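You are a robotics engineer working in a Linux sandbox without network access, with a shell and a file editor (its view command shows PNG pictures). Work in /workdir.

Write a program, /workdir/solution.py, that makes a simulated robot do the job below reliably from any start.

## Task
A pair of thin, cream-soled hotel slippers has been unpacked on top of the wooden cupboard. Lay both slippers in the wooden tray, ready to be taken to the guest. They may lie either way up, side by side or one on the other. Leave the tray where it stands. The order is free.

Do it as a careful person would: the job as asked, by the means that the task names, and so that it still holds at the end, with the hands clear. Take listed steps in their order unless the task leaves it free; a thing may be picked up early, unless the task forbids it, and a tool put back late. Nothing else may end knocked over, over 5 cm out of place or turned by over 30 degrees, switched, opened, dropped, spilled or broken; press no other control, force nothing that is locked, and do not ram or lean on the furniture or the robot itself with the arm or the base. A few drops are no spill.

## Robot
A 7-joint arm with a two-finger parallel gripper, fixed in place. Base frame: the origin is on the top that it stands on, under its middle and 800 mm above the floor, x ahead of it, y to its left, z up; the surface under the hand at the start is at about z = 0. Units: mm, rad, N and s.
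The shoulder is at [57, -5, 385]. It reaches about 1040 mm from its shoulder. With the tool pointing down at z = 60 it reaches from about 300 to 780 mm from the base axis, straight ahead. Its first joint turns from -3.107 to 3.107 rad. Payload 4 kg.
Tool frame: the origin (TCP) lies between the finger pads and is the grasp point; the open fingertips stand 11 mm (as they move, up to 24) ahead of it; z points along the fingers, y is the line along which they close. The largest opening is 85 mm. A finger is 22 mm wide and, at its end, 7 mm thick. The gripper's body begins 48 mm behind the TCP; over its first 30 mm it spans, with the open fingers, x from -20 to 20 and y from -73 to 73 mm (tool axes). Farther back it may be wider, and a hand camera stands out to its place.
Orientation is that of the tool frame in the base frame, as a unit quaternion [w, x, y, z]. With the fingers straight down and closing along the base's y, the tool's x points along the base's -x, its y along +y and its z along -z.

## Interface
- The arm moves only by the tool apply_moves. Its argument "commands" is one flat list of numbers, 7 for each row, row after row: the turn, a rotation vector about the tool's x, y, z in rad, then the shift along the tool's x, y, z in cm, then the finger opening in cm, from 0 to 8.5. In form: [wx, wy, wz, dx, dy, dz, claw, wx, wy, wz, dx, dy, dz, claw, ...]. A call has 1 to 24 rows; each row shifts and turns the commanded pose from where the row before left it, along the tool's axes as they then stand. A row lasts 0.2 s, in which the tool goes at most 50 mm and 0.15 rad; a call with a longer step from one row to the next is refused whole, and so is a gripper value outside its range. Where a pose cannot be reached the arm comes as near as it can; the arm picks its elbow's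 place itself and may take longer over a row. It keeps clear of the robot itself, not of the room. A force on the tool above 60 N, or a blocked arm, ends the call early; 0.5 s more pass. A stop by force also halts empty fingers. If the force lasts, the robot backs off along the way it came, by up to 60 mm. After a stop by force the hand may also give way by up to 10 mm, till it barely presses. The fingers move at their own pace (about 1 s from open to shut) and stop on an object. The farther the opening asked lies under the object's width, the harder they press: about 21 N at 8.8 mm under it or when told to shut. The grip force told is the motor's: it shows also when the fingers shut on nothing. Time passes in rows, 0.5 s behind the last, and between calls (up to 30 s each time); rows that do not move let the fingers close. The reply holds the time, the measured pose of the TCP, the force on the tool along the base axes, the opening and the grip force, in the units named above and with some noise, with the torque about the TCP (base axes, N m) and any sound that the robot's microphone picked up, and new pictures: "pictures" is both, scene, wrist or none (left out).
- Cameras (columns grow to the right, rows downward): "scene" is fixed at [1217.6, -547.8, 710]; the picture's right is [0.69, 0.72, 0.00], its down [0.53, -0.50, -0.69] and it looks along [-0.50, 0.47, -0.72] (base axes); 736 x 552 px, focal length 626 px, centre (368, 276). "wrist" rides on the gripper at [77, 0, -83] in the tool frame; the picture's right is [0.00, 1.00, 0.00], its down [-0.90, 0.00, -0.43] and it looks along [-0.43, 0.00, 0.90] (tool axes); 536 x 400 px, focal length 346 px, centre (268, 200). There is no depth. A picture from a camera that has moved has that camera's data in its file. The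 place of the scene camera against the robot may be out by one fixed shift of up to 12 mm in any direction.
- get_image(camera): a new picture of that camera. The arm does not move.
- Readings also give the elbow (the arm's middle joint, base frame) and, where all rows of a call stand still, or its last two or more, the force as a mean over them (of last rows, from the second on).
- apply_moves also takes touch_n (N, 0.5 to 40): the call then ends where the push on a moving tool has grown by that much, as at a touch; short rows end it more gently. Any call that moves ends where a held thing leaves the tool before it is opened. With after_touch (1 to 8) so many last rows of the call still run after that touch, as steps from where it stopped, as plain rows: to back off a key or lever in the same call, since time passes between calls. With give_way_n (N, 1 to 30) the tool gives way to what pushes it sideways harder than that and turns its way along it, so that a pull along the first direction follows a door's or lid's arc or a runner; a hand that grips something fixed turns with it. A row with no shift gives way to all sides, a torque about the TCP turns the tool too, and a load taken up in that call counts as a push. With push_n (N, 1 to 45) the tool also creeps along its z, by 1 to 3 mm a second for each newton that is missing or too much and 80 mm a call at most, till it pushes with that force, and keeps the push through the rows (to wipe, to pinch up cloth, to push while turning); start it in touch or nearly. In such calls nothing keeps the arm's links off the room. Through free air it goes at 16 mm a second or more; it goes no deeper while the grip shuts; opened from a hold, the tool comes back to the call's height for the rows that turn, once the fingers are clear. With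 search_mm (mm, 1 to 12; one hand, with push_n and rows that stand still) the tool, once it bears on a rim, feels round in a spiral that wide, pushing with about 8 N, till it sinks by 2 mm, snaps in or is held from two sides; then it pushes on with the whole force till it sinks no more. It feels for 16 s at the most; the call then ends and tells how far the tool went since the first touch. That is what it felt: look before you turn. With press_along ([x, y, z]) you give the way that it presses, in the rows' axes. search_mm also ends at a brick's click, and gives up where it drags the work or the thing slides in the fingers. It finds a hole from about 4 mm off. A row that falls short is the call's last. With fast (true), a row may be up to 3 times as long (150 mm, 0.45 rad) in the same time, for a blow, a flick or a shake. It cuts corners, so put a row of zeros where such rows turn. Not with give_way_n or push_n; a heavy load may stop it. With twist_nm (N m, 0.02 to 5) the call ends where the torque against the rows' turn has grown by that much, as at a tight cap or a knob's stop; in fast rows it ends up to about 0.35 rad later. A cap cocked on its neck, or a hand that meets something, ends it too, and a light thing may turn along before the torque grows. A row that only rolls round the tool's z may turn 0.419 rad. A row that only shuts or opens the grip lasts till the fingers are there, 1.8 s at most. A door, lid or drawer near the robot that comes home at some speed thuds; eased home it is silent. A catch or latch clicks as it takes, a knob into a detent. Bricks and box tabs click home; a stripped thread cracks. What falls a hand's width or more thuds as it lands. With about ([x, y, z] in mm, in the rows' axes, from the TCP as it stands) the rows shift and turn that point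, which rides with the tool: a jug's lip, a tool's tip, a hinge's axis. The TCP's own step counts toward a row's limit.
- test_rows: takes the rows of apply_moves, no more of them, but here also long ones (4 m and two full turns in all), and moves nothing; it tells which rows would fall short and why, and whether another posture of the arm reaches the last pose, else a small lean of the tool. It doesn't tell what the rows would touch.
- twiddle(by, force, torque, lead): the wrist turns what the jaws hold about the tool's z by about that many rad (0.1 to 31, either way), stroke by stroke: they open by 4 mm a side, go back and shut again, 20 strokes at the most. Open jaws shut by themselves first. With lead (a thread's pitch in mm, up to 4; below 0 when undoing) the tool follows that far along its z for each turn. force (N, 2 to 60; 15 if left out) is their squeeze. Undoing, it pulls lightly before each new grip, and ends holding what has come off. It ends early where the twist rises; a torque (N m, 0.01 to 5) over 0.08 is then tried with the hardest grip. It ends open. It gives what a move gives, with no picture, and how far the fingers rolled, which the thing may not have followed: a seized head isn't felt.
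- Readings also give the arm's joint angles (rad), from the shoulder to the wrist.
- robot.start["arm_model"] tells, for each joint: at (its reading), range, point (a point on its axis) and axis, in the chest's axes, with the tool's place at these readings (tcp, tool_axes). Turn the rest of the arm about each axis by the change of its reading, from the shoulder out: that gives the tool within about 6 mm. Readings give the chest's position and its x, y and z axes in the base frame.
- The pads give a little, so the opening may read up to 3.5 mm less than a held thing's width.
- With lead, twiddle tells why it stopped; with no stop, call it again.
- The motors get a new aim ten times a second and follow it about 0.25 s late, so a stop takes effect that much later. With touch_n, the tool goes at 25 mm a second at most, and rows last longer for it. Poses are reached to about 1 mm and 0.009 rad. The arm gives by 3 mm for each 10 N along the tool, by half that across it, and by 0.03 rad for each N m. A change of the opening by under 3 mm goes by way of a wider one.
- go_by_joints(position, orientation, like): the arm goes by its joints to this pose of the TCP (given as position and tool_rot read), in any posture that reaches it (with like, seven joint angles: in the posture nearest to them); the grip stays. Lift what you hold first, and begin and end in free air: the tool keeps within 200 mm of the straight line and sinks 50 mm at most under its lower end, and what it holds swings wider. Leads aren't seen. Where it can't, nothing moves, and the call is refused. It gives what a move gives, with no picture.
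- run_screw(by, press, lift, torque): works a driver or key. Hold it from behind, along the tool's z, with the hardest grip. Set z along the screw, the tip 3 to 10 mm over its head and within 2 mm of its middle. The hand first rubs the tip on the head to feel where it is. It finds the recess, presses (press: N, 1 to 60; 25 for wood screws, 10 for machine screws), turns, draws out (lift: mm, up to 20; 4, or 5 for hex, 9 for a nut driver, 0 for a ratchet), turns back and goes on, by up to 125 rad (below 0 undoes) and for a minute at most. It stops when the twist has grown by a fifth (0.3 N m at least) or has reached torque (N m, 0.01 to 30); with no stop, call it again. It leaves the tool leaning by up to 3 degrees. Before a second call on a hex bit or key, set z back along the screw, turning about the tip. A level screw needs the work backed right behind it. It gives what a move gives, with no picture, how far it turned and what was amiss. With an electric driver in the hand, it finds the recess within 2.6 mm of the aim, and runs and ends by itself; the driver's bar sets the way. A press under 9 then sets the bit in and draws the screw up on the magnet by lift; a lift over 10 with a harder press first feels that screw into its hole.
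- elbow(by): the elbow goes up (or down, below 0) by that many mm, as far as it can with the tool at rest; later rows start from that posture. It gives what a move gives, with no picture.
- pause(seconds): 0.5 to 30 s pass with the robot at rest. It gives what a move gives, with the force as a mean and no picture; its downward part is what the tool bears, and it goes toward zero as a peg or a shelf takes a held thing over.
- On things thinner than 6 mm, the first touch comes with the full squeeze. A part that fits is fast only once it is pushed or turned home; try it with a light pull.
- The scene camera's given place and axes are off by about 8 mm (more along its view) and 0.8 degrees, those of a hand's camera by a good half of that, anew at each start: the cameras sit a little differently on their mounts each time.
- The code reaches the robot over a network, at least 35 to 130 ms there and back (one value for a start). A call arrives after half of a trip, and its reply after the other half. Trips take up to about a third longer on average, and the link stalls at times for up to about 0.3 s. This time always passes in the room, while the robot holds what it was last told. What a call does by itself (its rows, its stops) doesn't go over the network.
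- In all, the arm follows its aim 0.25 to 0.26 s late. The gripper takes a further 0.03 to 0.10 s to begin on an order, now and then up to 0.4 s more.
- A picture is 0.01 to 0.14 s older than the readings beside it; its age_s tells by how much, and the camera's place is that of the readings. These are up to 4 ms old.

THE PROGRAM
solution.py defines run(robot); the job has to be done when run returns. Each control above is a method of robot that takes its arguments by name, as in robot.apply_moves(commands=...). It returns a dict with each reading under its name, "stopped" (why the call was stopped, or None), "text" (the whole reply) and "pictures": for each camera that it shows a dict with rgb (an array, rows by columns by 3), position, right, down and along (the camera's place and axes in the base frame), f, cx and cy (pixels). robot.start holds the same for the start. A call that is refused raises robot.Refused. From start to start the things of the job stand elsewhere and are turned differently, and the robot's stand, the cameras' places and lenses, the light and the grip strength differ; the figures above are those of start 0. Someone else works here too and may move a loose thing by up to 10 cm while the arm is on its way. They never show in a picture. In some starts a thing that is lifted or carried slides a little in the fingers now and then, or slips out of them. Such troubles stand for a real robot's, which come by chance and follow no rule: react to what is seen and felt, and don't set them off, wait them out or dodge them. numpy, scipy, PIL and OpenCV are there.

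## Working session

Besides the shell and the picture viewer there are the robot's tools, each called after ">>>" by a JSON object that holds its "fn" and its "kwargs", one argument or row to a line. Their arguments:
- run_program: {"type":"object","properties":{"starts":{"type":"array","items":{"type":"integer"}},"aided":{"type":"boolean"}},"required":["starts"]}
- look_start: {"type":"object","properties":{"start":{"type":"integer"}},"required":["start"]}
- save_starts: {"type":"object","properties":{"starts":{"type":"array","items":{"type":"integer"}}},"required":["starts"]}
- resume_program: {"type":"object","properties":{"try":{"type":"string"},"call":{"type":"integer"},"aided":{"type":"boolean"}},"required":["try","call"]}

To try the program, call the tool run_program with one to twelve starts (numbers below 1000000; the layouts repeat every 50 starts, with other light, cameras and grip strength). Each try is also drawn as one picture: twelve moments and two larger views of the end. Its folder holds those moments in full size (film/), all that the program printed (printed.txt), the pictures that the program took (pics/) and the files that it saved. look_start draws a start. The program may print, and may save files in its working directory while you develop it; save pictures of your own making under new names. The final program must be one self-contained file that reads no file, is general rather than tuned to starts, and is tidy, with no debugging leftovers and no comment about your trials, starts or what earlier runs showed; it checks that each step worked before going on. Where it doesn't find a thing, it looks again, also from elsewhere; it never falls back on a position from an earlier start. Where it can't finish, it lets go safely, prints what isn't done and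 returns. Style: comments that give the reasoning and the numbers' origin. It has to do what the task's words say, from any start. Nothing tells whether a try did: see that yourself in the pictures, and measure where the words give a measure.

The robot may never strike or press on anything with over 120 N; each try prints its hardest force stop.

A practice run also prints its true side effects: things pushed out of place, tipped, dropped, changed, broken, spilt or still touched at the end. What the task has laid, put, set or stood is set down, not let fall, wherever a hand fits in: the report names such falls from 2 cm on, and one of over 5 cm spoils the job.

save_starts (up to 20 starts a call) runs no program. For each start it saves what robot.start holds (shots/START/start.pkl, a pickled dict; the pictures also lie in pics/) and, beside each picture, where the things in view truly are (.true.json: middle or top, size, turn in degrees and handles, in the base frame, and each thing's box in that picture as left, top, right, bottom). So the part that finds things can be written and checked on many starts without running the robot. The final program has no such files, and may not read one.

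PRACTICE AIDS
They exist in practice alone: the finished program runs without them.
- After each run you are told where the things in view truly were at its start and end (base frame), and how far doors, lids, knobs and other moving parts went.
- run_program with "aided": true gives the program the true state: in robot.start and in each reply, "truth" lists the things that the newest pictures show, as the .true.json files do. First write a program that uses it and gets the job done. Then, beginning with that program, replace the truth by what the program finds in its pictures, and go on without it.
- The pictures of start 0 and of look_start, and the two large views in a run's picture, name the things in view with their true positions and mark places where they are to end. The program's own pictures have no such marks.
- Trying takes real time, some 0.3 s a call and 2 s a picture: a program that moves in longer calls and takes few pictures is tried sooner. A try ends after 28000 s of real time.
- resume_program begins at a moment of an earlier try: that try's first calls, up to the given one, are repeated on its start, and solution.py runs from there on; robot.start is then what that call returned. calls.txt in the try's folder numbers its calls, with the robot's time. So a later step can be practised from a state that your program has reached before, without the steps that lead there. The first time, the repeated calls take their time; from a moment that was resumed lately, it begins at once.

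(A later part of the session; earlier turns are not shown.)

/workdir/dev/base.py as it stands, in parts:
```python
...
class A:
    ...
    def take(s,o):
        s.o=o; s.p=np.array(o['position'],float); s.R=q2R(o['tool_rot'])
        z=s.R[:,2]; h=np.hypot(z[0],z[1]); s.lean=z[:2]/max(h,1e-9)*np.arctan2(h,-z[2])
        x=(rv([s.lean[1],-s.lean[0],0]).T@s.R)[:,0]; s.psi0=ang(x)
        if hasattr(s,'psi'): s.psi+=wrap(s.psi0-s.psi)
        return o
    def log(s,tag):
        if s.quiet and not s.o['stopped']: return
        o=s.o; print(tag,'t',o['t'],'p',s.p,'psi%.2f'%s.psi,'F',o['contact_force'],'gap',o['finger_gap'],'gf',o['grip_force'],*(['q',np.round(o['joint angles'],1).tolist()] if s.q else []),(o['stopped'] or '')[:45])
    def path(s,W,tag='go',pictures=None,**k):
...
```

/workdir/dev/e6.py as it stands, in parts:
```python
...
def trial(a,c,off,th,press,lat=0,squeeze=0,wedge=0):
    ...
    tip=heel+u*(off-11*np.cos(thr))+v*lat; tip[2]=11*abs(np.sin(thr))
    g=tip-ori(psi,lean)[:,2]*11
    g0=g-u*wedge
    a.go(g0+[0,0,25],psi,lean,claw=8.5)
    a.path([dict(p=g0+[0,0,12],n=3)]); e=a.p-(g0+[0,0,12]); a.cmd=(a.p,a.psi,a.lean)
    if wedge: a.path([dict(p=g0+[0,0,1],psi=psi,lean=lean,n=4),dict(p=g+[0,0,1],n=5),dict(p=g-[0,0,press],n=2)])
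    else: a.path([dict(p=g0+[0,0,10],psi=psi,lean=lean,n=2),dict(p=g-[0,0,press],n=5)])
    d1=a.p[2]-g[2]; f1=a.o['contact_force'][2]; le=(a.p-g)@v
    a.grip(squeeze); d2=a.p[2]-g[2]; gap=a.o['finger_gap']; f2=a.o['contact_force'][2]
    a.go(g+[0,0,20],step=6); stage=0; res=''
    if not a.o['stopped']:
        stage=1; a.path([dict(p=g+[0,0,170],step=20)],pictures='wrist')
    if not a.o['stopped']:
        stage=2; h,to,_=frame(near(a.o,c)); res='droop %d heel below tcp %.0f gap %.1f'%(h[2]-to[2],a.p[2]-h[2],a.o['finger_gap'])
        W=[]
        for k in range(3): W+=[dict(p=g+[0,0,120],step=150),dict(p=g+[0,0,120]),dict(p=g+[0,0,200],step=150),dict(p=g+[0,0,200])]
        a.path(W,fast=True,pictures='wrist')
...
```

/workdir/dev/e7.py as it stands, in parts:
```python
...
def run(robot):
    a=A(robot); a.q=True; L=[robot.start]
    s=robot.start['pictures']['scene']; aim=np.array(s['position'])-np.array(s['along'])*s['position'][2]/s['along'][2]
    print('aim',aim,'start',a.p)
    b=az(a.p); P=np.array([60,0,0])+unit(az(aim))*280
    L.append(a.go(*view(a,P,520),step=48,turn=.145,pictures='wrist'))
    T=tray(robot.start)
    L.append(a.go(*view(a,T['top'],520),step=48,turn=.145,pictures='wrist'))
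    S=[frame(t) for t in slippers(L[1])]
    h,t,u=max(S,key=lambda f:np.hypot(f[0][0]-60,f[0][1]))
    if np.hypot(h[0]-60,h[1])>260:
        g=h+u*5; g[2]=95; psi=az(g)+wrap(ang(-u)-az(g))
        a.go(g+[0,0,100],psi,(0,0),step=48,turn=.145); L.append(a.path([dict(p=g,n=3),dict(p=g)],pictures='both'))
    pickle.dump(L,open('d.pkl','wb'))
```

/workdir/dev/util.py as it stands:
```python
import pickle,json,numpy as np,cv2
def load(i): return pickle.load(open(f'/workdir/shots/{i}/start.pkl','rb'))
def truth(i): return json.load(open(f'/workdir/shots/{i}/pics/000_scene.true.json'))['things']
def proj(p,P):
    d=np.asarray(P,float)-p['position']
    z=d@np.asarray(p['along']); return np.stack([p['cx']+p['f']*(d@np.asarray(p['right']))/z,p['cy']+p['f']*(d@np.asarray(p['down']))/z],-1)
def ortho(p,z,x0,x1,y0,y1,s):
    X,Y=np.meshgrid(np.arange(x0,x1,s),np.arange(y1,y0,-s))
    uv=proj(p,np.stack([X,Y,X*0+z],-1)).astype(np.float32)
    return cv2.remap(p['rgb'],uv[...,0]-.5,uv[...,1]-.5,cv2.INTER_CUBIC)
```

View /workdir/m0.png

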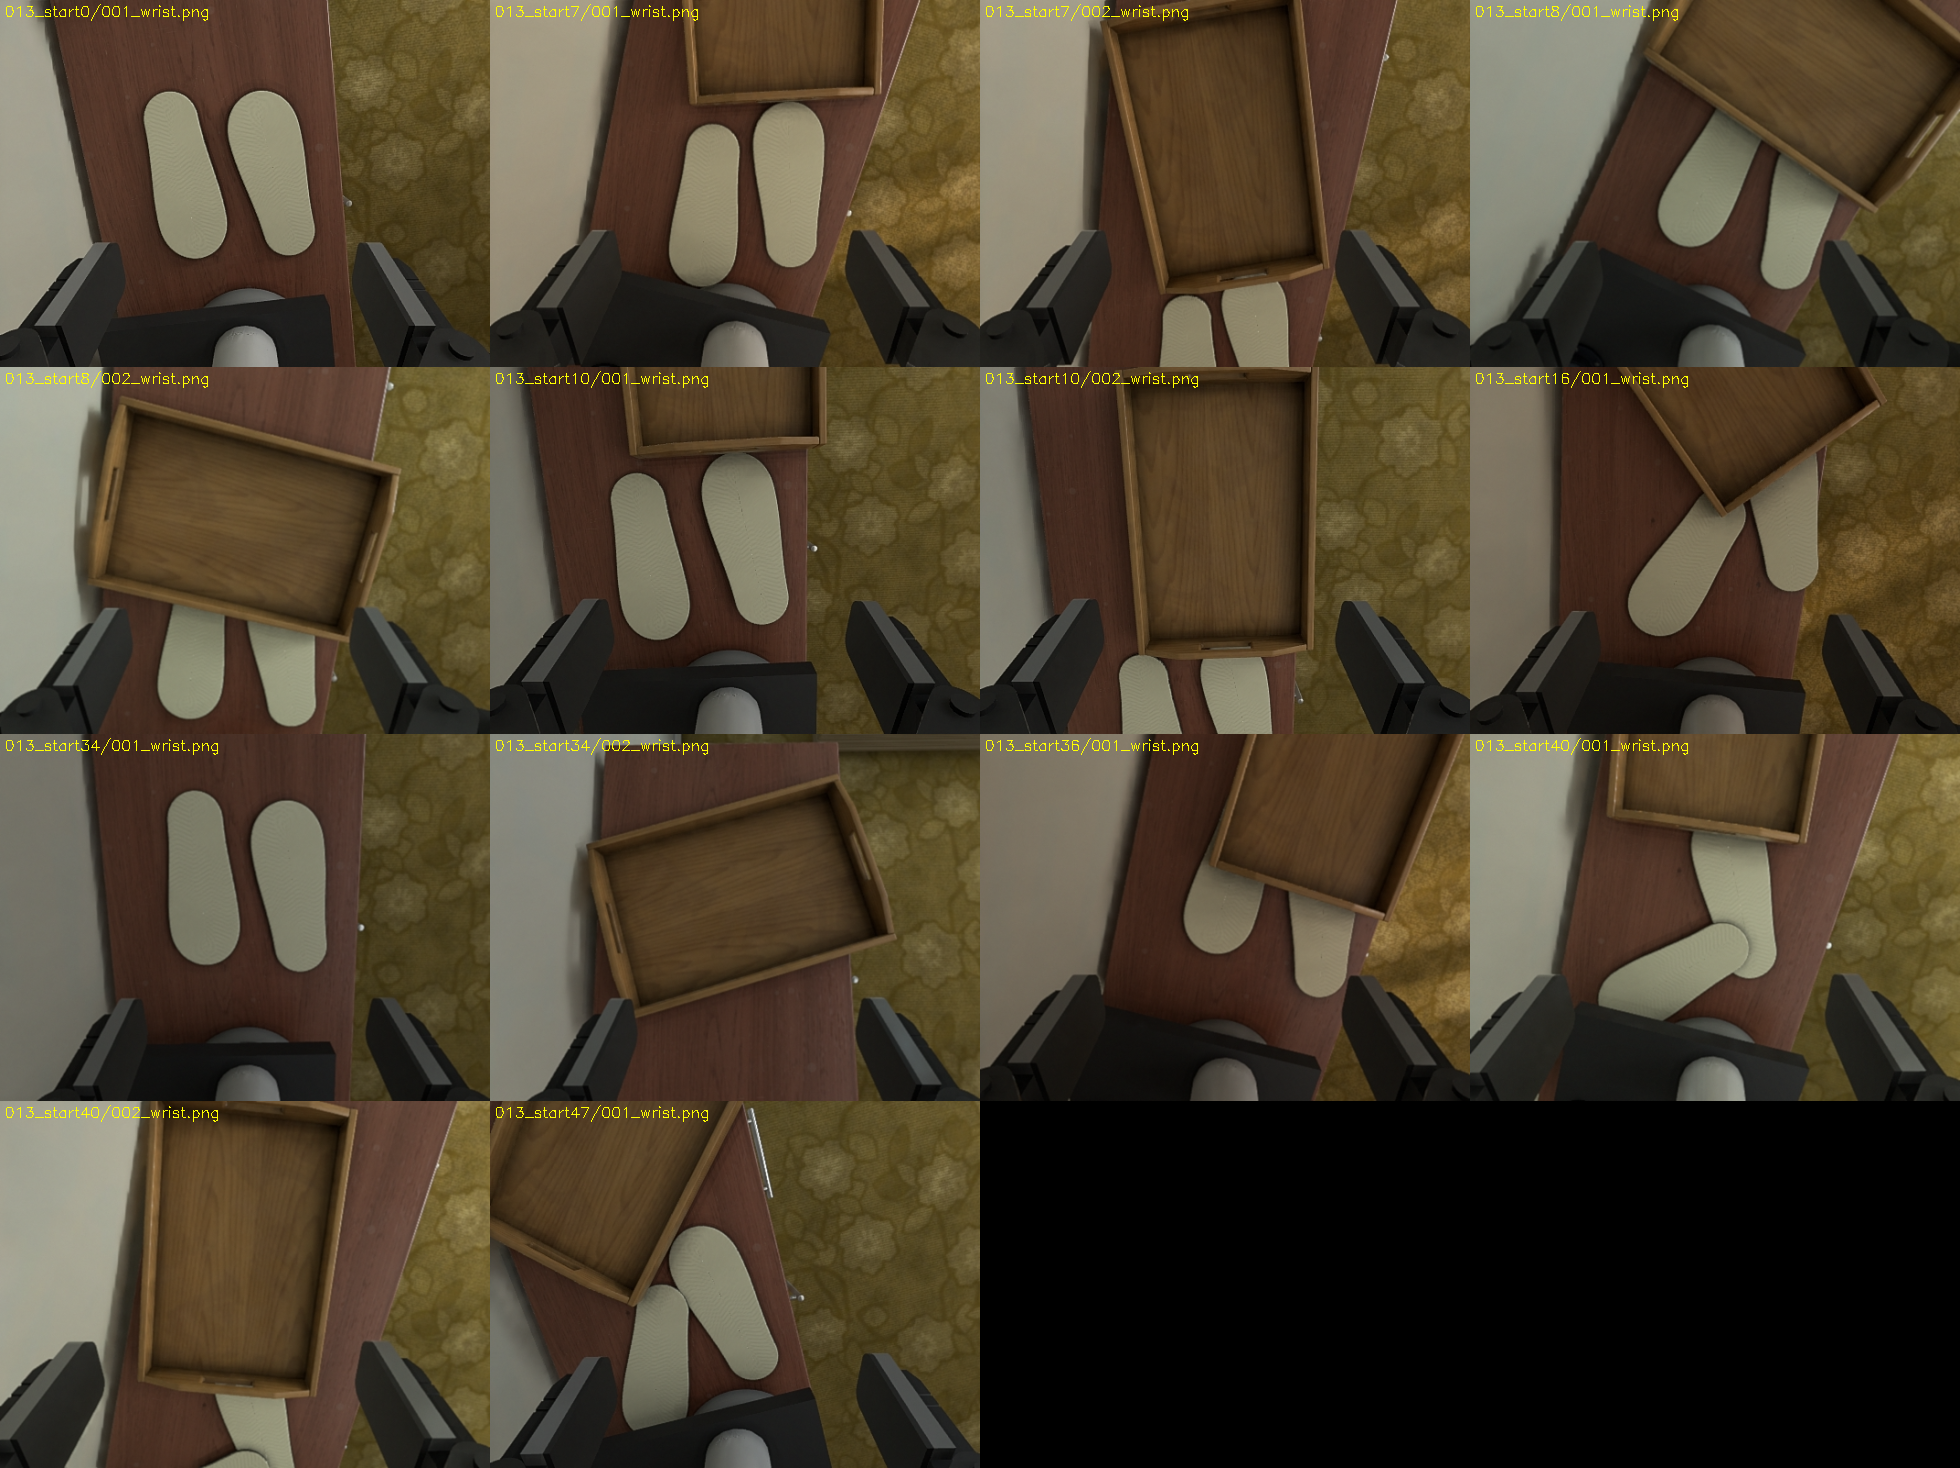

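```bash
cd /workdir; cat > dev/col.py <<'EOF'
import sys; sys.path.insert(0,'dev')
from util import *
import glob
from scipy.spatial.transform import Rotation as Rot
np.set_printoptions(precision=2,suppress=True,linewidth=200)
def frame(t):
    c=np.array(t['corners']); d=[np.linalg.norm(c[i]-c[(i+1)%4]) for i in range(4)]
    i=int(np.argmin(d)); heel=(c[i]+c[(i+1)%4])/2; toe=(c[(i+2)%4]+c[(i+3)%4])/2
    u=toe-heel; u[2]=0; u/=np.linalg.norm(u); return heel,toe,u
tiles=[]
for d in sorted(glob.glob('runs/013_*')):
    L=pickle.load(open(d+'/d.pkl','rb'))
    im=np.full((300,330,3),255,np.uint8)
    for o in L[1:3]:
        p=o['pictures'].get('wrist') if o.get('pictures') else None
        if p is None: continue
        l=np.log(cv2.GaussianBlur(p['rgb'].astype(np.float32),(0,0),1.2)+2)[:250:2,::2].reshape(-1,3)
        a=l[:,1]-l[:,0]; b=l[:,2]-l[:,1]
        x=np.clip((a+.8)*330,0,329).astype(int); y=np.clip((.15-b)*250,0,299).astype(int)
        H=np.zeros((300,330)); np.add.at(H,(y,x),1)
        c=np.zeros((300,330,3)); c[y,x]=np.clip(np.exp(l)*1.6,0,220)
        im[H>=2]=c[H>=2]
    for k in range(9): cv2.line(im,(int(k*33),290),(int(k*33),299),(0,0,0)); 
    for k in range(11): cv2.line(im,(0,int((.15+k*.1)*250)),(8,int((.15+k*.1)*250)),(0,0,0))
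    cv2.putText(im,d[9:],(20,20),0,.5,(0,0,0)); im[:,0]=0; im[0]=0; tiles.append(im)
cv2.imwrite('m0.png',np.vstack([np.hstack(tiles[r*4:r*4+4]) for r in range(3)])[:,:,::-1])
EOF
python3 dev/col.py
```

```text
(no output)
```

View /workdir/m0.png

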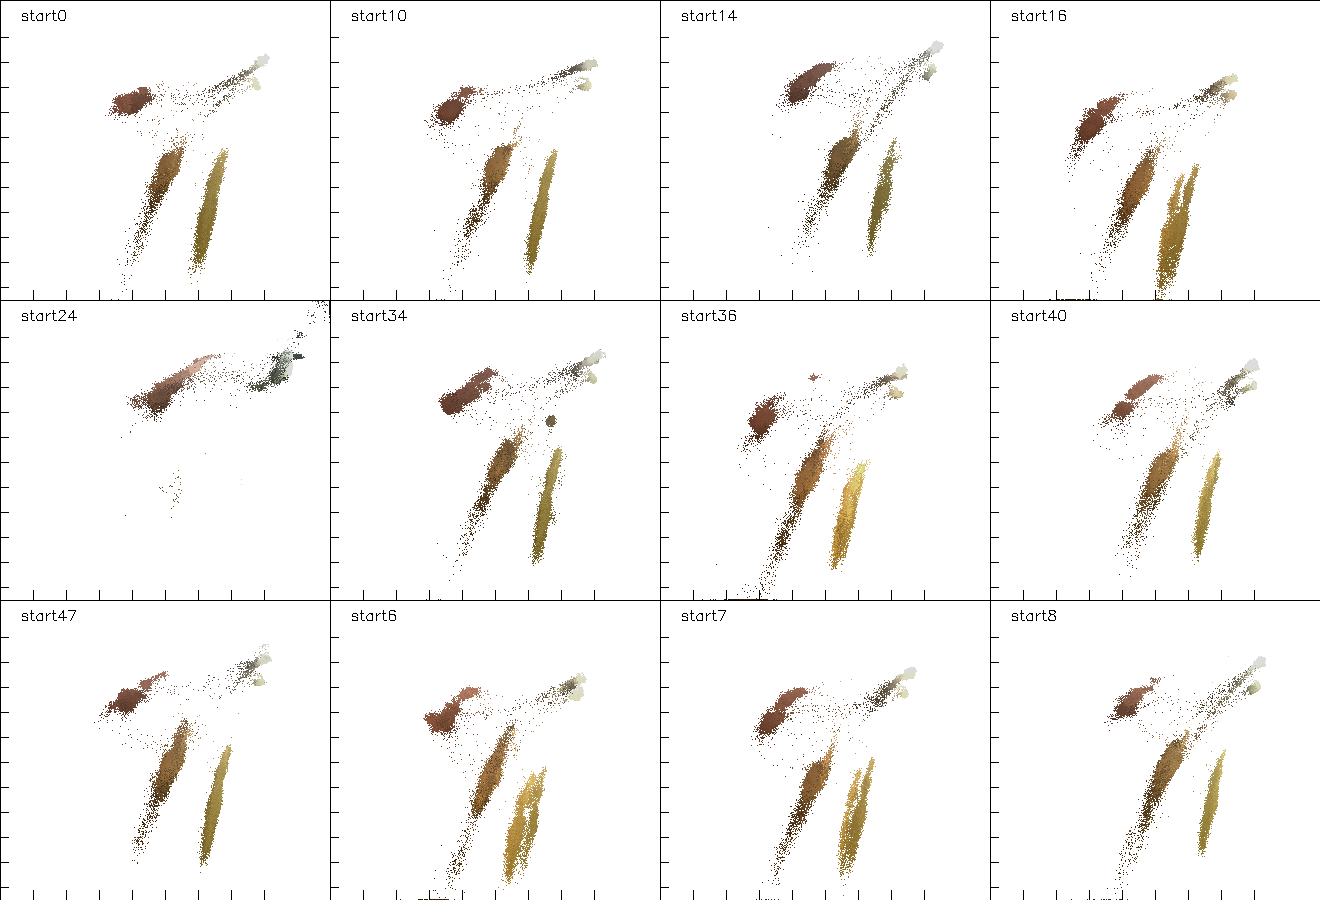

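```bash
cd /workdir; cat > dev/geo.py <<'EOF'
import sys; sys.path.insert(0,'dev')
from util import *
def L(i): return pickle.load(open(f'runs/013_start{i}/d.pkl','rb'))
def g(im): return np.uint8(255*(im/255.)**.55)
def grid(o,x0,y1,s,step=50):
    o=o.copy()
    for x in range(-1000,1500,step):
        u=int((x-x0)/s); v=int((y1-x)/s)
        if 0<=u<o.shape[1]: cv2.line(o,(u,0),(u,o.shape[0]),(0,255,255) if x==0 else (0,120,120),1); cv2.putText(o,str(x),(u+2,10),0,.35,(255,255,0))
        if 0<=v<o.shape[0]: cv2.line(o,(0,v),(o.shape[1],v),(0,255,255) if x==0 else (0,120,120),1); cv2.putText(o,str(x),(2,v-2),0,.35,(255,255,0))
    return o
T=[]
for i,z in((0,100),(8,100),(0,35),(8,70)):
    p=L(i)[1]['pictures']['wrist']; T.append(grid(g(ortho(p,z,-40,260,-200,300,.8)),-40,300,.8))
a=np.hstack(T)
p=L(10)[3]['pictures']['wrist']; q=L(6)[3]['pictures']['wrist']
b=np.hstack([cv2.resize(g(x['rgb']),(750,560),interpolation=cv2.INTER_CUBIC) for x in(p,q)])
cv2.imwrite('m0.png',np.vstack([a,b])[:,:,::-1])
EOF
python3 dev/geo.py
```

```text
(no output)
```

View /workdir/m0.png

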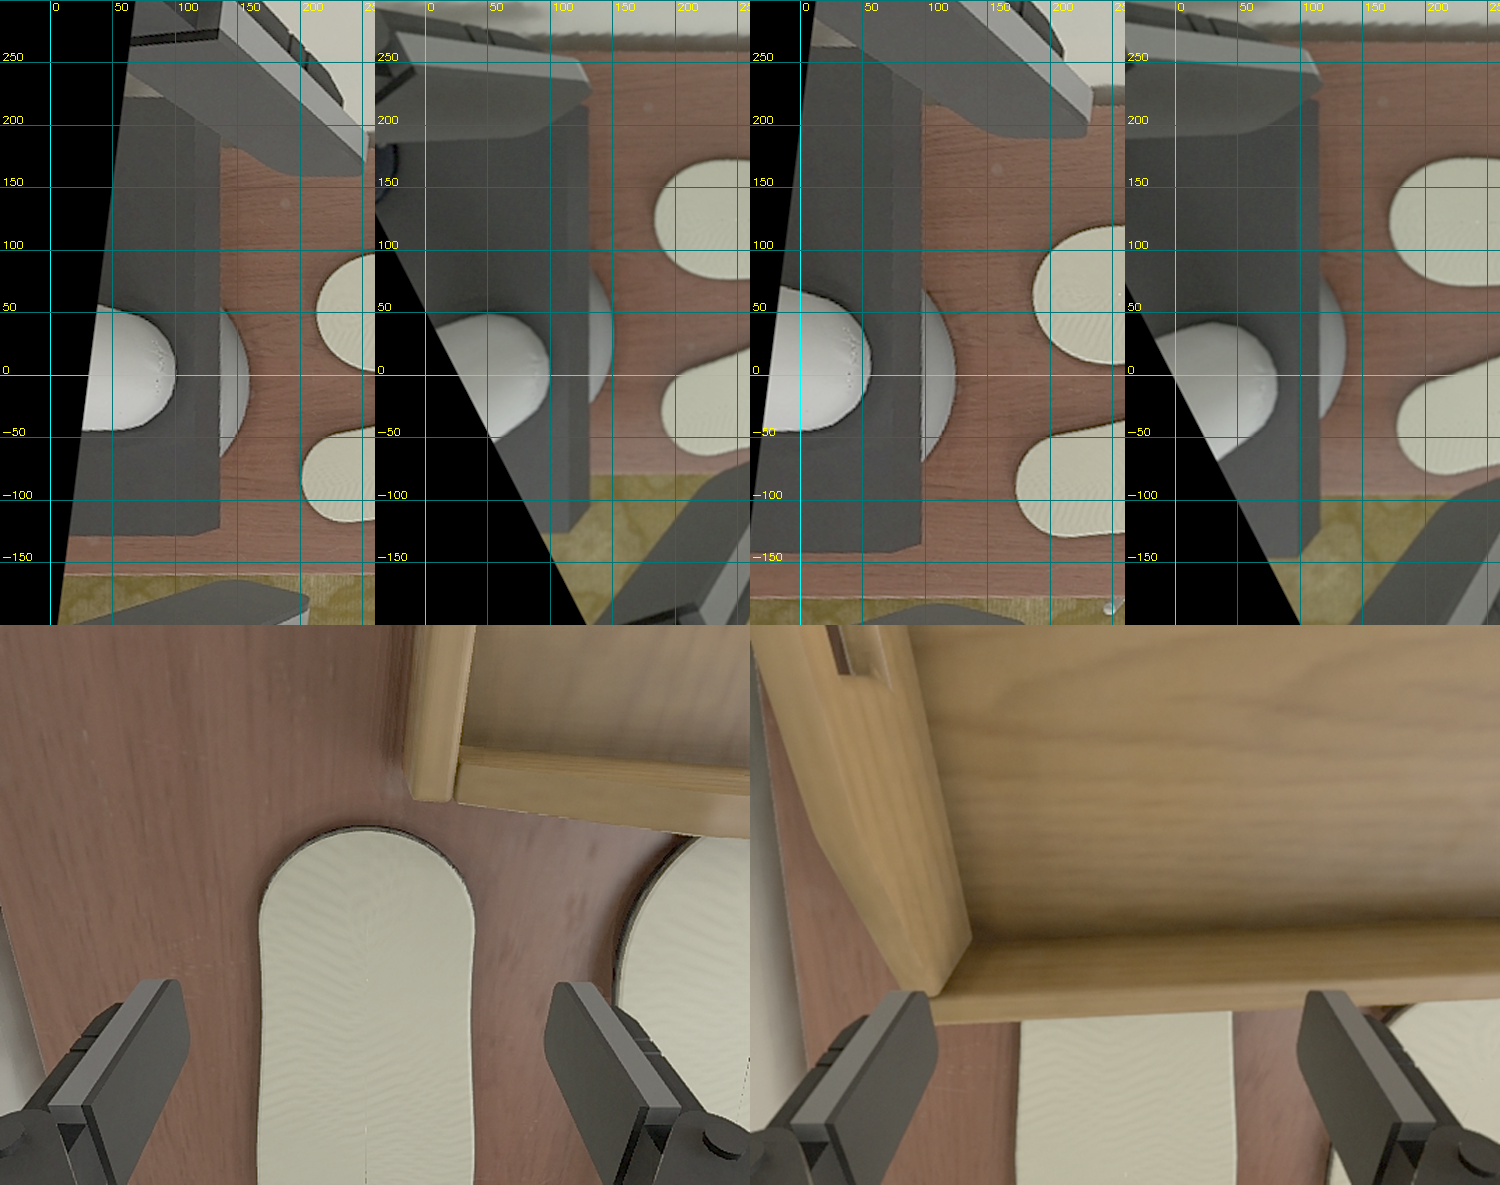

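```bash
cd /workdir; mkdir -p src; cat > src/p1.py <<'EOF'
"""Lay two hotel slippers in the wooden tray, and leave the tray where it stands.

The program looks, does one thing and looks again, until no slipper is left outside the tray:
  * A slipper is picked up across its heel, the only part that fits between the fingers.
  * One whose heel the hand can't get at is first slid round under two fingertips.
  * One that the tray stands on is first inched out, since a plain pull drags the tray along.

Units are mm, rad and N in the base frame. A thing's "lie" is (x, y, heading); a slipper heads
toward its toe. A hand "pose" is (x, y, z, heading of the camera's side, lean x, lean y), where
the lean is the level direction that the fingers point to, times their angle from straight down.
"""
import itertools

import cv2
import numpy as np
from scipy import ndimage
from scipy.spatial.transform import Rotation

# Slipper, measured in pictures from above: the sole's width against the distance from the toe.
SOLE_FROM_TOE = np.array([0, 2, 5, 15, 25, 35, 45, 55, 65, 85, 115, 155, 195, 235, 245, 255, 265, 273, 276, 278])
SOLE_WIDTH = np.array([0, 30, 47, 75, 92, 103, 110, 114, 115, 115, 111, 100, 91, 86, 84, 76, 62, 40, 25, 0])
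HALF_LENGTH = 139.0
THICKNESS = 10.5

# Tray, measured likewise: half sizes, and the heights of its floor, sides and handles.
TRAY_OUT = np.array([210.0, 140.0])
TRAY_IN = np.array([194.0, 124.0])
FLOOR, RIM, HANDLE = 9.0, 45.0, 62.0

# The robot's stand: a round foot, and over it a plate under which a slipper fits.
FOOT_RADIUS = 110.0
PLATE_LOW, PLATE_HIGH = np.array([-115.0, -127.0, 68.0]), np.array([117.0, 224.0, 102.0])
COLUMN_RADIUS = 48.0

# The arm, from its model: the shoulder, and the wrist's distance behind the TCP.
SHOULDER = np.array([60.0, 0.0, 385.0])
WRIST_BACK = 309.5


# ---------------------------------------------------------------- plane geometry

def wrap(angle):
    return (angle + np.pi) % (2 * np.pi) - np.pi


def unit(angle):
    return np.stack([np.cos(angle), np.sin(angle)], -1)


def heading(vector):
    return np.arctan2(vector[..., 1], vector[..., 0])


def length(vector):
    return np.linalg.norm(vector, axis=-1)


def turned(points, angle):
    c, s = np.cos(angle), np.sin(angle)
    return np.stack([c * points[..., 0] - s * points[..., 1], s * points[..., 0] + c * points[..., 1]], -1)


def laid(shape, lie):
    """A shape's points, shape (n, 2), for each lie in an array of lies."""
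    return turned(shape, lie[..., None, 2]) + lie[..., None, :2]


def seen_from(lie, points):
    return turned(points[..., :2] - lie[:2], -lie[2])


def at_height(points, z):
    return np.concatenate([points, np.broadcast_to(z, points.shape[:-1])[..., None]], -1)


def grid(*axes):
    return np.array(list(itertools.product(*axes)), float)


def spaced(corners, step):
    """Points about `step` apart round a closed polygon."""
    ring = np.vstack([corners, corners[:1]])
    along = np.r_[0, np.cumsum(length(np.diff(ring, axis=0)))]
    stations = np.linspace(0, along[-1], int(along[-1] / step), endpoint=False)
    return np.stack([np.interp(stations, along, column) for column in ring.T], -1)


def box_gap(points, half):
    """Distance from a box about the origin, below zero inside it."""
    over = np.abs(points) - half
    return length(np.maximum(over, 0)) + np.minimum(over.max(-1), 0)


def tray_gap(tray, points, half=TRAY_OUT):
    return box_gap(seen_from(tray, points), half)


def rim_height(across):
    """The end walls rise from the corners to a level handle, 110 mm wide."""
    return np.interp(np.abs(across), [55, 128], [HANDLE, RIM])


def plate_gap(points):
    """Distance from the stand's plate, in the plane or in space as the points are given."""
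    n = points.shape[-1]
    return box_gap(points - (PLATE_LOW + PLATE_HIGH)[:n] / 2, (PLATE_HIGH - PLATE_LOW)[:n] / 2)


HALF_SOLE = np.c_[HALF_LENGTH - SOLE_FROM_TOE, SOLE_WIDTH / 2]
SOLE = np.vstack([HALF_SOLE, HALF_SOLE[-2:0:-1] * [1, -1]])
OUTLINE = spaced(SOLE, 14)
SOLE_GAPS = np.array([[-cv2.pointPolygonTest(np.float32(SOLE), (x, y), True) for y in range(0, 151, 3)]
                      for x in range(-240, 241, 3)])
CORNERS = np.array([[1, 1], [-1, 1], [-1, -1], [1, -1]])
TRAY_BODY = np.array([[x * TRAY_OUT[0], y * across, z] for x, y in CORNERS
                      for across, z in ((TRAY_OUT[1], 0), (TRAY_OUT[1], RIM), (55, HANDLE))])


def sole_gap(lie, points):
    """Distance from a slipper's outline, below zero on the sole."""
    local = seen_from(lie, points)
    return ndimage.map_coordinates(SOLE_GAPS, [(local[..., 0] + 240) / 3, np.abs(local[..., 1]) / 3],
                                   order=1, mode="nearest")

EOF
cat > src/p2.py <<'EOF'

# ---------------------------------------------------------------- seeing

def tool_axes(reply):
    w, x, y, z = reply["tool_rot"]
    return Rotation.from_quat([x, y, z, w]).as_matrix()


class View:
    """One picture, sorted into materials by colour, and the means to lay shapes over it."""

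    def __init__(self, reply, camera, shift=(0, 0, 0), white=None):
        picture = reply["pictures"][camera]
        self.axes = np.array([picture[key] for key in ("right", "down", "along")], float)
        self.eye = np.array(picture["position"], float) + np.array(shift) @ self.axes
        self.focal = picture["f"]
        self.centre = np.array([picture["cx"], picture["cy"]]) - 0.5
        self.rgb = cv2.GaussianBlur(np.float32(picture["rgb"]), (0, 0), 0.9)
        self.tcp, self.tool = np.array(reply["position"], float), tool_axes(reply)
        self.blind = self.covered(grid(*zip(PLATE_LOW, PLATE_HIGH)), 3)
        ring = unit(np.linspace(0, 2 * np.pi, 16))
        for points, top in ((ring * FOOT_RADIUS, 40), (ring * COLUMN_RADIUS + SHOULDER[:2], 250)):
            self.blind |= self.covered(np.vstack([at_height(points, 0), at_height(points, top)]), 3)
        if camera == "wrist":
            self.hide_fingers(reply["finger_gap"])
        self.sort_colours(white)

    def hide_fingers(self, gap):
        tip = tip_ahead(gap)
        for side in (1, -1):
            pad = grid((-11, 11), (gap / 2, gap / 2 + 7), (tip,))
            links = grid((-14, 16), (gap / 2 - 1, gap / 2 + 19), (tip - 30,))
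            root = grid((-20, 22), (25, 76), (-48,))
            for part in (np.vstack([pad, links]), np.vstack([links, root])):
                self.blind |= self.covered(self.tcp + (part * [1, side, 1]) @ self.tool.T, 4)

    def sort_colours(self, white):
        """Ratios of the channels don't change with the light; the pale things give the camera's cast.

        Against the pale things, (log G/R, log B/G) measures about (-.40, -.10) on the cupboard,
        (-.27, -.35) on the tray and (-.14, -.50) on the carpet. Shade and grain draw the last two
        out along a slope of 0.28, and sheen draws the first along one of 0.6 or more.
        """
        log = np.log(self.rgb + 2)
        a, b = log[..., 1] - log[..., 0], log[..., 2] - log[..., 1]
        if white is None:
            pale = (a > -0.17) & (b > -0.33) & ~self.blind
            pale &= self.rgb[..., 1] > np.median(self.rgb[..., 1])
            white = (np.median(a[pale]), np.median(b[pale])) if pale.sum() > 500 else (-0.02, -0.16)
        self.white = white
        a, b = a - white[0], b - white[1]
        self.cupboard = (a - 0.6 * b < -0.19) & (a < -0.2) & ~self.blind
        self.wood = (a - 0.6 * b >= -0.19) & (a - 0.28 * b < -0.11) & (b < -0.17) & ~self.blind
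        self.pale = (a > -0.14) & (b > -0.22) & ~self.blind
        # The sole is the brightest thing near its edge, which sets it off from its grey side.
        blue = self.rgb[..., 2]
        dull = np.median(blue[self.cupboard | self.wood]) if (self.cupboard | self.wood).any() else 0
        self.cream = self.pale & (blue > 0.68 * cv2.dilate(blue, np.ones((9, 9)))) & (blue > 1.35 * dull)

    def project(self, points):
        local = (points - self.eye) @ self.axes.T
        return self.centre + self.focal * local[..., :2] / np.maximum(local[..., 2:], 10)

    def covered(self, points, grow=0):
        """The pixels within the convex hull of these points."""
        mask = np.zeros(self.rgb.shape[:2], np.uint8)
        ahead = points[(points - self.eye) @ self.axes[2] > 10]
        if len(ahead) > 2:
            hull = cv2.convexHull(np.int32(np.round(self.project(ahead))))
            cv2.fillConvexPoly(mask, hull, 1)
            if grow:
                cv2.polylines(mask, [hull], True, 1, 2 * grow)
        return mask > 0

    def sample(self, image, points):
        """An image's values where these points show; zero for those out of view."""
        pixels = self.project(points)
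        return ndimage.map_coordinates(np.float32(image), [pixels[..., 1], pixels[..., 0]], order=1)

    def scorer(self, evidence):
        """A function that sums the evidence inside outlines, as an integral along their edges."""
        rows = np.cumsum(np.pad(cv2.GaussianBlur(np.float32(evidence), (0, 0), 1.5), ((2, 2), (1, 0))), 1)

        def score(outlines):
            here = self.project(outlines)
            there = np.roll(here, -1, -2)
            middle, rise = (here + there) / 2, (there - here)[..., 1]
            sums = ndimage.map_coordinates(rows, [middle[..., 1] + 2, middle[..., 0] + 0.5], order=1, mode="nearest")
            return (sums * rise).sum(-1) * np.sign((middle[..., 0] * rise).sum(-1))

        return score


def camera_shift(views):
    """How far the wrist camera sits from its given place, told by where the open finger pads show."""
    view = views[0]
    edges = 0
    for other in views:
        image = np.sqrt(other.rgb)
        edges = edges + np.sqrt(length(cv2.Sobel(image, -1, 1, 0)) ** 2 + length(cv2.Sobel(image, -1, 0, 1)) ** 2) ** 0.5
    # The edges of a pad, 22 x 7 x 37 mm, that face the camera.
    lines = [((11, 42.5, -25), (11, 42.5, 7)), ((11, 49, -12), (11, 49, 7)), ((11, 43, -26.5), (11, 49, -26.5)),
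             ((-11, 42.5, -15), (-11, 42.5, 7)), ((7, 42.5, 11), (-7, 42.5, 11)), ((9, 43, 10.5), (9, 48.5, 10.5))]
    pad = np.vstack([np.linspace(start, end, 12) for start, end in lines])
    points = view.tcp + np.vstack([pad, pad * [1, -1, 1]]) @ view.tool.T
    best = np.zeros(3)
    for span, step in ((11, 0.8), (1, 0.2)):
        shifts = best + grid(*[np.arange(-span, span + 0.01, step)] * 3)
        best = shifts[np.argmax(view.sample(edges, points - (shifts @ view.axes)[:, None]).sum(-1))]
    return best


def climb(score, start, steps):
    """Pattern search for the best score near a start."""
    moves = grid(*[(0, -1, 1)] * len(start)) * steps
    best, size = np.array(start, float), 1.0
    for _ in range(80):
        pick = np.argmax(score(best + size * moves))
        best = best + size * moves[pick]
        size /= 2 if pick == 0 else 1
        if size < 0.04:
            break
    return best


class Cupboard:
    """The cupboard's top as a strip that the robot stands on, with the room's wall along one side."""

    CELL = 4.0

    def __init__(self, views, toward):
        points = grid(*[np.arange(-1100, 1101, 8)] * 2)
        points = points[(points @ unit(toward) > 0) & (length(points) < 1100)]
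        ground = at_height(points, 0)
        # The tray may overhang the edge, so it counts neither for the top nor against it.
        top = sum(v.sample(1.0 * v.cupboard - ~(v.cupboard | v.wood | v.blind), ground) for v in views)
        pale = sum(v.sample(v.pale, ground) for v in views)
        found = []
        for angle in toward + np.radians(np.arange(-45, 45, 0.5)):
            lanes = np.int32((points @ unit(angle + np.pi / 2) + 1200) / 4)
            profile = np.bincount(lanes, top, 600)
            right, left = np.cumsum(profile[299::-1]), np.cumsum(profile[300:])
            found.append((right.max() + left.max(), angle, -4.0 * (right.argmax() + 1), 4.0 * (left.argmax() + 1)))
        _, self.angle, self.right, self.left = max(found)
        self.along, self.across = unit(self.angle), unit(self.angle + np.pi / 2)
        offset = points @ self.across
        self.wall_side = 1 if pale[offset > self.left].sum() >= pale[offset < self.right].sum() else -1
        self.middle = (self.left + self.right) / 2
        x, y = np.meshgrid(np.arange(-40, 1400, self.CELL), self.middle + np.arange(-400, 400, self.CELL))
        self.map = turned(np.stack([x, y], -1), self.angle)

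    def edge_gap(self, points):
        """How far within the nearer of the top's long edges."""
        return (self.left - self.right) / 2 - np.abs(points[..., :2] @ self.across - self.middle)

    def wall_gap(self, points):
        """How far short of the top's back edge; the wall stands some 15 mm behind that."""
        return (self.left - self.right) / 2 - self.wall_side * (points[..., :2] @ self.across - self.middle)

    def spot(self, distance):
        """A point on the top's middle line."""
        return self.along * distance + self.across * self.middle

    def wall_pixels(self, view):
        rows, columns = np.indices(view.blind.shape)
        rays = at_height((np.stack([columns, rows], -1) - view.centre) / view.focal, 1) @ view.axes
        return self.wall_gap(view.eye + rays * view.eye[2] / np.maximum(-rays[..., 2:], 0.01)) < 0

    def search(self, evidence, shape, angles):
        """The lie of a shape that holds the most evidence on the map, and that evidence in mm2."""
        half = int(length(shape).max() / self.CELL) + 2
        found = []
        for angle in angles:
            stencil = np.zeros((2 * half + 1,) * 2, np.float32)
            cv2.fillPoly(stencil, [np.int32((turned(shape, angle) / self.CELL + half) * 16)], 1, shift=4)
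            sums = cv2.filter2D(np.float32(evidence), -1, stencil, borderType=cv2.BORDER_CONSTANT)
            cell = np.unravel_index(np.argmax(sums), sums.shape)
            found.append((sums[cell] * self.CELL ** 2, *self.map[cell], angle + self.angle))
        area, *lie = max(found)
        return np.array(lie), area

    def mapped(self, views, images, z):
        """The pictures' evidence seen from above at one height, as a mean over those that show it."""
        maps = np.array([view.sample(image, at_height(self.map, z)) for view, image in zip(views, images)])
        return maps.sum(0) / np.maximum((np.abs(maps) > 0.1).sum(0), 1)


def tray_body(lie):
    return at_height(laid(TRAY_BODY[:, :2], lie), TRAY_BODY[:, 2])


def tray_evidence(view):
    """Pale things tell little: a slipper may lie in the tray as well as beside it."""
    return np.select([view.blind, view.wood, view.pale], [0, 1, -0.3], -1)


def fit_tray(views, lie):
    """Fit the tray's silhouette to its colour in all the pictures at once."""
    scorers = [view.scorer(tray_evidence(view)) for view in views]
    for _ in range(2):
        hulls = [cv2.convexHull(np.float32(view.project(tray_body(lie))), returnPoints=False) for view in views]
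        edges = [spaced(TRAY_BODY[hull.ravel()], 3) for hull in hulls]
        lie = climb(lambda lies: sum(score(at_height(laid(edge[:, :2], lies), edge[:, 2]))
                                     for score, edge in zip(scorers, edges)), lie, [4, 4, 0.02])
    return lie


def find_tray(cupboard, views):
    evidence = cupboard.mapped(views, [tray_evidence(view) for view in views], RIM)
    lie, area = cupboard.search(evidence, CORNERS * TRAY_OUT, np.radians(np.arange(0, 180, 4)))
    return fit_tray(views, lie) if area > 0.12 * 4 * TRAY_OUT.prod() else None


def slipper_evidence(cupboard, view, tray, within):
    """Cream against all else, on the cupboard or within the tray; nothing where the view is blocked."""
    if within:
        hidden = ~view.covered(tray_body(tray))
    else:
        hidden = view.covered(tray_body(tray), 2) | cupboard.wall_pixels(view)
    return np.select([view.blind | hidden, view.cream], [0.0, 1.0], -1.0)


def fit_slipper(views, images, lie, z):
    scorers = [view.scorer(image) for view, image in zip(views, images)]
    edge = spaced(SOLE, 1.5)

    def score(lies):
        return sum(scorer(at_height(laid(edge, lies), z)) for scorer in scorers)

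    # Heel and toe differ only by a taper, so both ways round are tried.
    both = np.array([climb(score, lie + [0, 0, turn], [3, 3, 0.03]) for turn in (0, np.pi)])
    return both[np.argmax(score(both))]


def without(views, images, lie, z):
    """The evidence with one slipper's share taken out: another may lie under it."""
    rest = []
    for view, image in zip(views, images):
        image = np.float32(image)
        rest.append(cv2.fillPoly(image, [np.int32(view.project(at_height(laid(SOLE, lie), z)) * 16)], 0, shift=4))
    return rest


def find_slippers(cupboard, views, tray, within):
    """Up to two slippers that lie flat, of which at least a fifth (5000 mm2) shows."""
    z = THICKNESS + (FLOOR if within else 0)
    images = [slipper_evidence(cupboard, view, tray, within) for view in views]
    found, rest = [], images
    while len(found) < 2:
        lie, area = cupboard.search(cupboard.mapped(views, rest, z), SOLE, np.radians(np.arange(0, 360, 5)))
        if area < 5000:
            break
        found.append(fit_slipper(views, rest, lie, z))
        rest = without(views, rest, found[-1], z)
    if len(found) == 2:
        for i in (0, 1):
            found[i] = fit_slipper(views, without(views, images, found[1 - i], z), found[i], z)
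    return found


def tip_ahead(gap):
    """The fingertips swing forward as they shut: 11 mm ahead of the TCP when open, 24 when shut."""
    return np.interp(gap, [0, 40, 75, 85], [24, 21, 14.5, 11])

EOF
cat > dev/tv.py <<'EOF'
import sys,glob,pickle,time; sys.path.insert(0,'dev')
exec(open('src/p1.py').read()+open('src/p2.py').read())
np.set_printoptions(precision=1,suppress=True,linewidth=200)
def tl(t):
    c=np.array(t['corners']); d=[np.linalg.norm(c[i]-c[(i+1)%4]) for i in range(4)]
    i=int(np.argmin(d)); heel=(c[i]+c[(i+1)%4])/2; toe=(c[(i+2)%4]+c[(i+3)%4])/2
    return np.r_[(heel+toe)[:2]/2,heading(toe-heel)]
def draw(v,tray,S,z=10.5):
    im=np.uint8(255*(v.rgb/255)**.7).copy()
    for m,c in((v.cupboard,(255,0,0)),(v.wood,(0,255,0)),(v.cream,(255,255,255)),(v.blind,(0,0,255))): im[m]=im[m]*.7+np.array(c)*.3
    if tray is not None: cv2.polylines(im,[cv2.convexHull(np.int32(v.project(tray_body(tray))))],True,(255,255,0),1)
    for s in S: cv2.polylines(im,[np.int32(v.project(at_height(laid(SOLE,s),z))*16)],True,(255,0,255),1,shift=4)
    return im
if __name__=='__main__':
  T=[]
  for d in sorted(glob.glob('runs/013_*')):
    if '24' in d: continue
    L=pickle.load(open(d+'/d.pkl','rb')); t0=time.time()
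    sh=camera_shift([View(o,'wrist') for o in L[:2]]); sh2=camera_shift([View(o,'wrist') for o in L[1:]])
    V=[View(L[1],'wrist',sh)]; V+=[View(o,'wrist',sh,V[0].white) for o in L[2:]]
    s=View(L[0],'scene'); aim=s.eye-s.axes[2]*s.eye[2]/s.axes[2,2]
    c0=Cupboard([s],heading(aim)); c=Cupboard(V[:2],c0.angle)
    tr0=find_tray(c,[s]); tr=find_tray(c,V[:2]); S=find_slippers(c,V[:2],tr,False); I=find_slippers(c,V[:2],tr,True)
    tt=[t for t in L[0]['truth'] if 'tea' in t['name']][0]; TS=[tl(t) for t in L[1]['truth'] if 'slipper' in t['name']]
    te=lambda tr:np.r_[tr[:2]-tt['top'][:2],(np.degrees(tr[2])-tt['yaw']+90)%180-90]
    def se(s):
        t=min(TS,key=lambda t:length(t[:2]-s[:2])); return np.r_[seen_from(t,s),np.degrees(wrap(s[2]-t[2]))]
    s2=''
    if len(V)>2:
        s=min(S,key=lambda s:length(s[:2]-139*unit(s[2])-V[2].tcp[:2])); f=fit_slipper(V[2:],[slipper_evidence(c,V[2],tr,False)],s,10.5)
        s2=f'close {seen_from(s,f[:2]-105*unit(f[2]))+[105,0]} {np.degrees(wrap(f[2]-s[2])):.1f}'; T.append(draw(V[2],tr,[f]))
    print(d[9:],sh,sh2-sh,'cup0 %.0f %d %d %d'%(np.degrees(c0.angle),c0.right,c0.left,c0.wall_side),'cup %.1f %d %d %d'%(np.degrees(c.angle),c.right,c.left,c.wall_side),'tray',te(tr0),te(tr),'S',*[se(s) for s in S],len(I),s2,'%.1fs'%(time.time()-t0))
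    T.append(draw(V[0],tr,S))
  T=[cv2.resize(t,(400,300),interpolation=cv2.INTER_AREA) for t in T]
  while len(T)%5: T.append(T[0]*0)
  cv2.imwrite('m0.png',np.vstack([np.hstack(T[r:r+5]) for r in range(0,len(T),5)])[:,:,::-1])
EOF
python3 dev/tv.py
```

```text
start0 [ 2.  -0.4  3.6] [1.  0.6 0. ] cup0 -1 -336 268 1 cup 0.0 -188 228 1 tray [-15.3   6.3  -0.1] [-1.5  1.1 -0.6] S [ 3.6  0.1 -0.4] [-0.5  0.9 -0.1] 0 close [-3.2 -0.8] 0.1 6.3s
start10 [2.  4.  6.4] [ 0.  -0.4 -0.6] cup0 -1 -288 312 1 cup 0.2 -4 284 1 tray [-6.2 12.6 -0.1] [ 3.   4.9 -0.2] S [-0.5  5.1 -0.2] [-2.7 -5.3 -0.5] 0 close [3.2 3.9] -0.4 5.5s
start14 [ 0.8 -3.   6.2] [0.6 0.6 0.2] cup0 1 -308 284 1 cup -0.8 -128 288 1 tray [ 4.3 13.9 -0.2] [0.4 2.2 0.1] S [ 2.   1.  -0.3] [ 1.8 -0.7  0.2] 0 close [12.   0.3] -0.2 6.3s
start16 [ 2.  -1.   0.4] [-0.6 -1.2  1. ] cup0 0 -348 272 1 cup -1.1 -76 284 1 tray [-7.9  3.5 -0.3] [-3.3 -2.2 -0.8] S [ 3.5  3.1 -0.3] [-5.8 -1.2 -0.4] 0 close [ 2.5 -1.7] -0.3 5.8s
start34 [-4.4 -9.4 -1.2] [-0.8  1.2  0. ] cup0 -3 -244 244 1 cup -0.3 -188 232 1 tray [-12.1  -8.2  -0.4] [-2.3  1.5  0.1] S [4.1 1.5 0.1] [-0.3 -0.5  0.1] 0 close [-4.9 -0.5] 0.1 5.5s
start36 [0.2 1.4 9. ] [ 1.2 -0.2 -0.2] cup0 0 -368 220 1 cup -1.2 -68 240 1 tray [10.4  3.1 -0.8] [ 0.2 -0.4  0.5] S [ 2.4 -0.5 -0.4] [-1.4  2.9 -2.1] 0 close [194.7  27.8] -173.3 5.5s
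start40 [3.2 1.8 9.6] [-0.4 -0.6  0. ] cup0 0 -136 284 1 cup 0.3 -140 284 1 tray [14.9  6.   0. ] [3.9 6.1 0.6] S [ 2.5 -2.7 -0.3] [3.9 1.9 0.2] 0  7.1s
start47 [-1.  -3.8 10.4] [0.8 2.6 0. ] cup0 -0 -144 280 1 cup 0.4 -136 280 1 tray [-9.   1.  -0.2] [-0.9  4.9  0.7] S [4.4 0.9 0.8] [ 0.5 -0.8  0.2] 0  5.4s
start6 [2.  1.4 7.4] [-1.   0.6 -0. ] cup0 0 -320 316 1 cup 0.2 -136 276 1 tray [ 2.6 26.4 -0.4] [ 1.4  1.6 -0.2] S [ 4.2 -1.   0.1] [-0.8  1.8 -0.2] 0 close [12.2 -1.7] 0.4 6.1s
start7 [0.4 3.8 2.6] [ 0.2 -0.2  0. ] cup0 1 -432 248 1 cup 0.4 -140 276 1 tray [-12.8 -17.8   0.6] [-0.3  3.  -0.3] S [ 2.3 -1.1 -0. ] [ 0.2  2.2 -0.3] 0 close [-0.9  0.7] -0.2 5.4s
start8 [ 1.4 -0.2 -1.6] [ 0.2 -0.4  0.2] cup0 0 -232 316 1 cup -1.9 -8 292 1 tray [16.1 26.5 -0.7] [-4.1  7.3  0.2] S [ 8.3 -3.8 -0. ] [-2.9  5.  -0.1] 0 close [1.7 3.8] -0.8 6.4s
```

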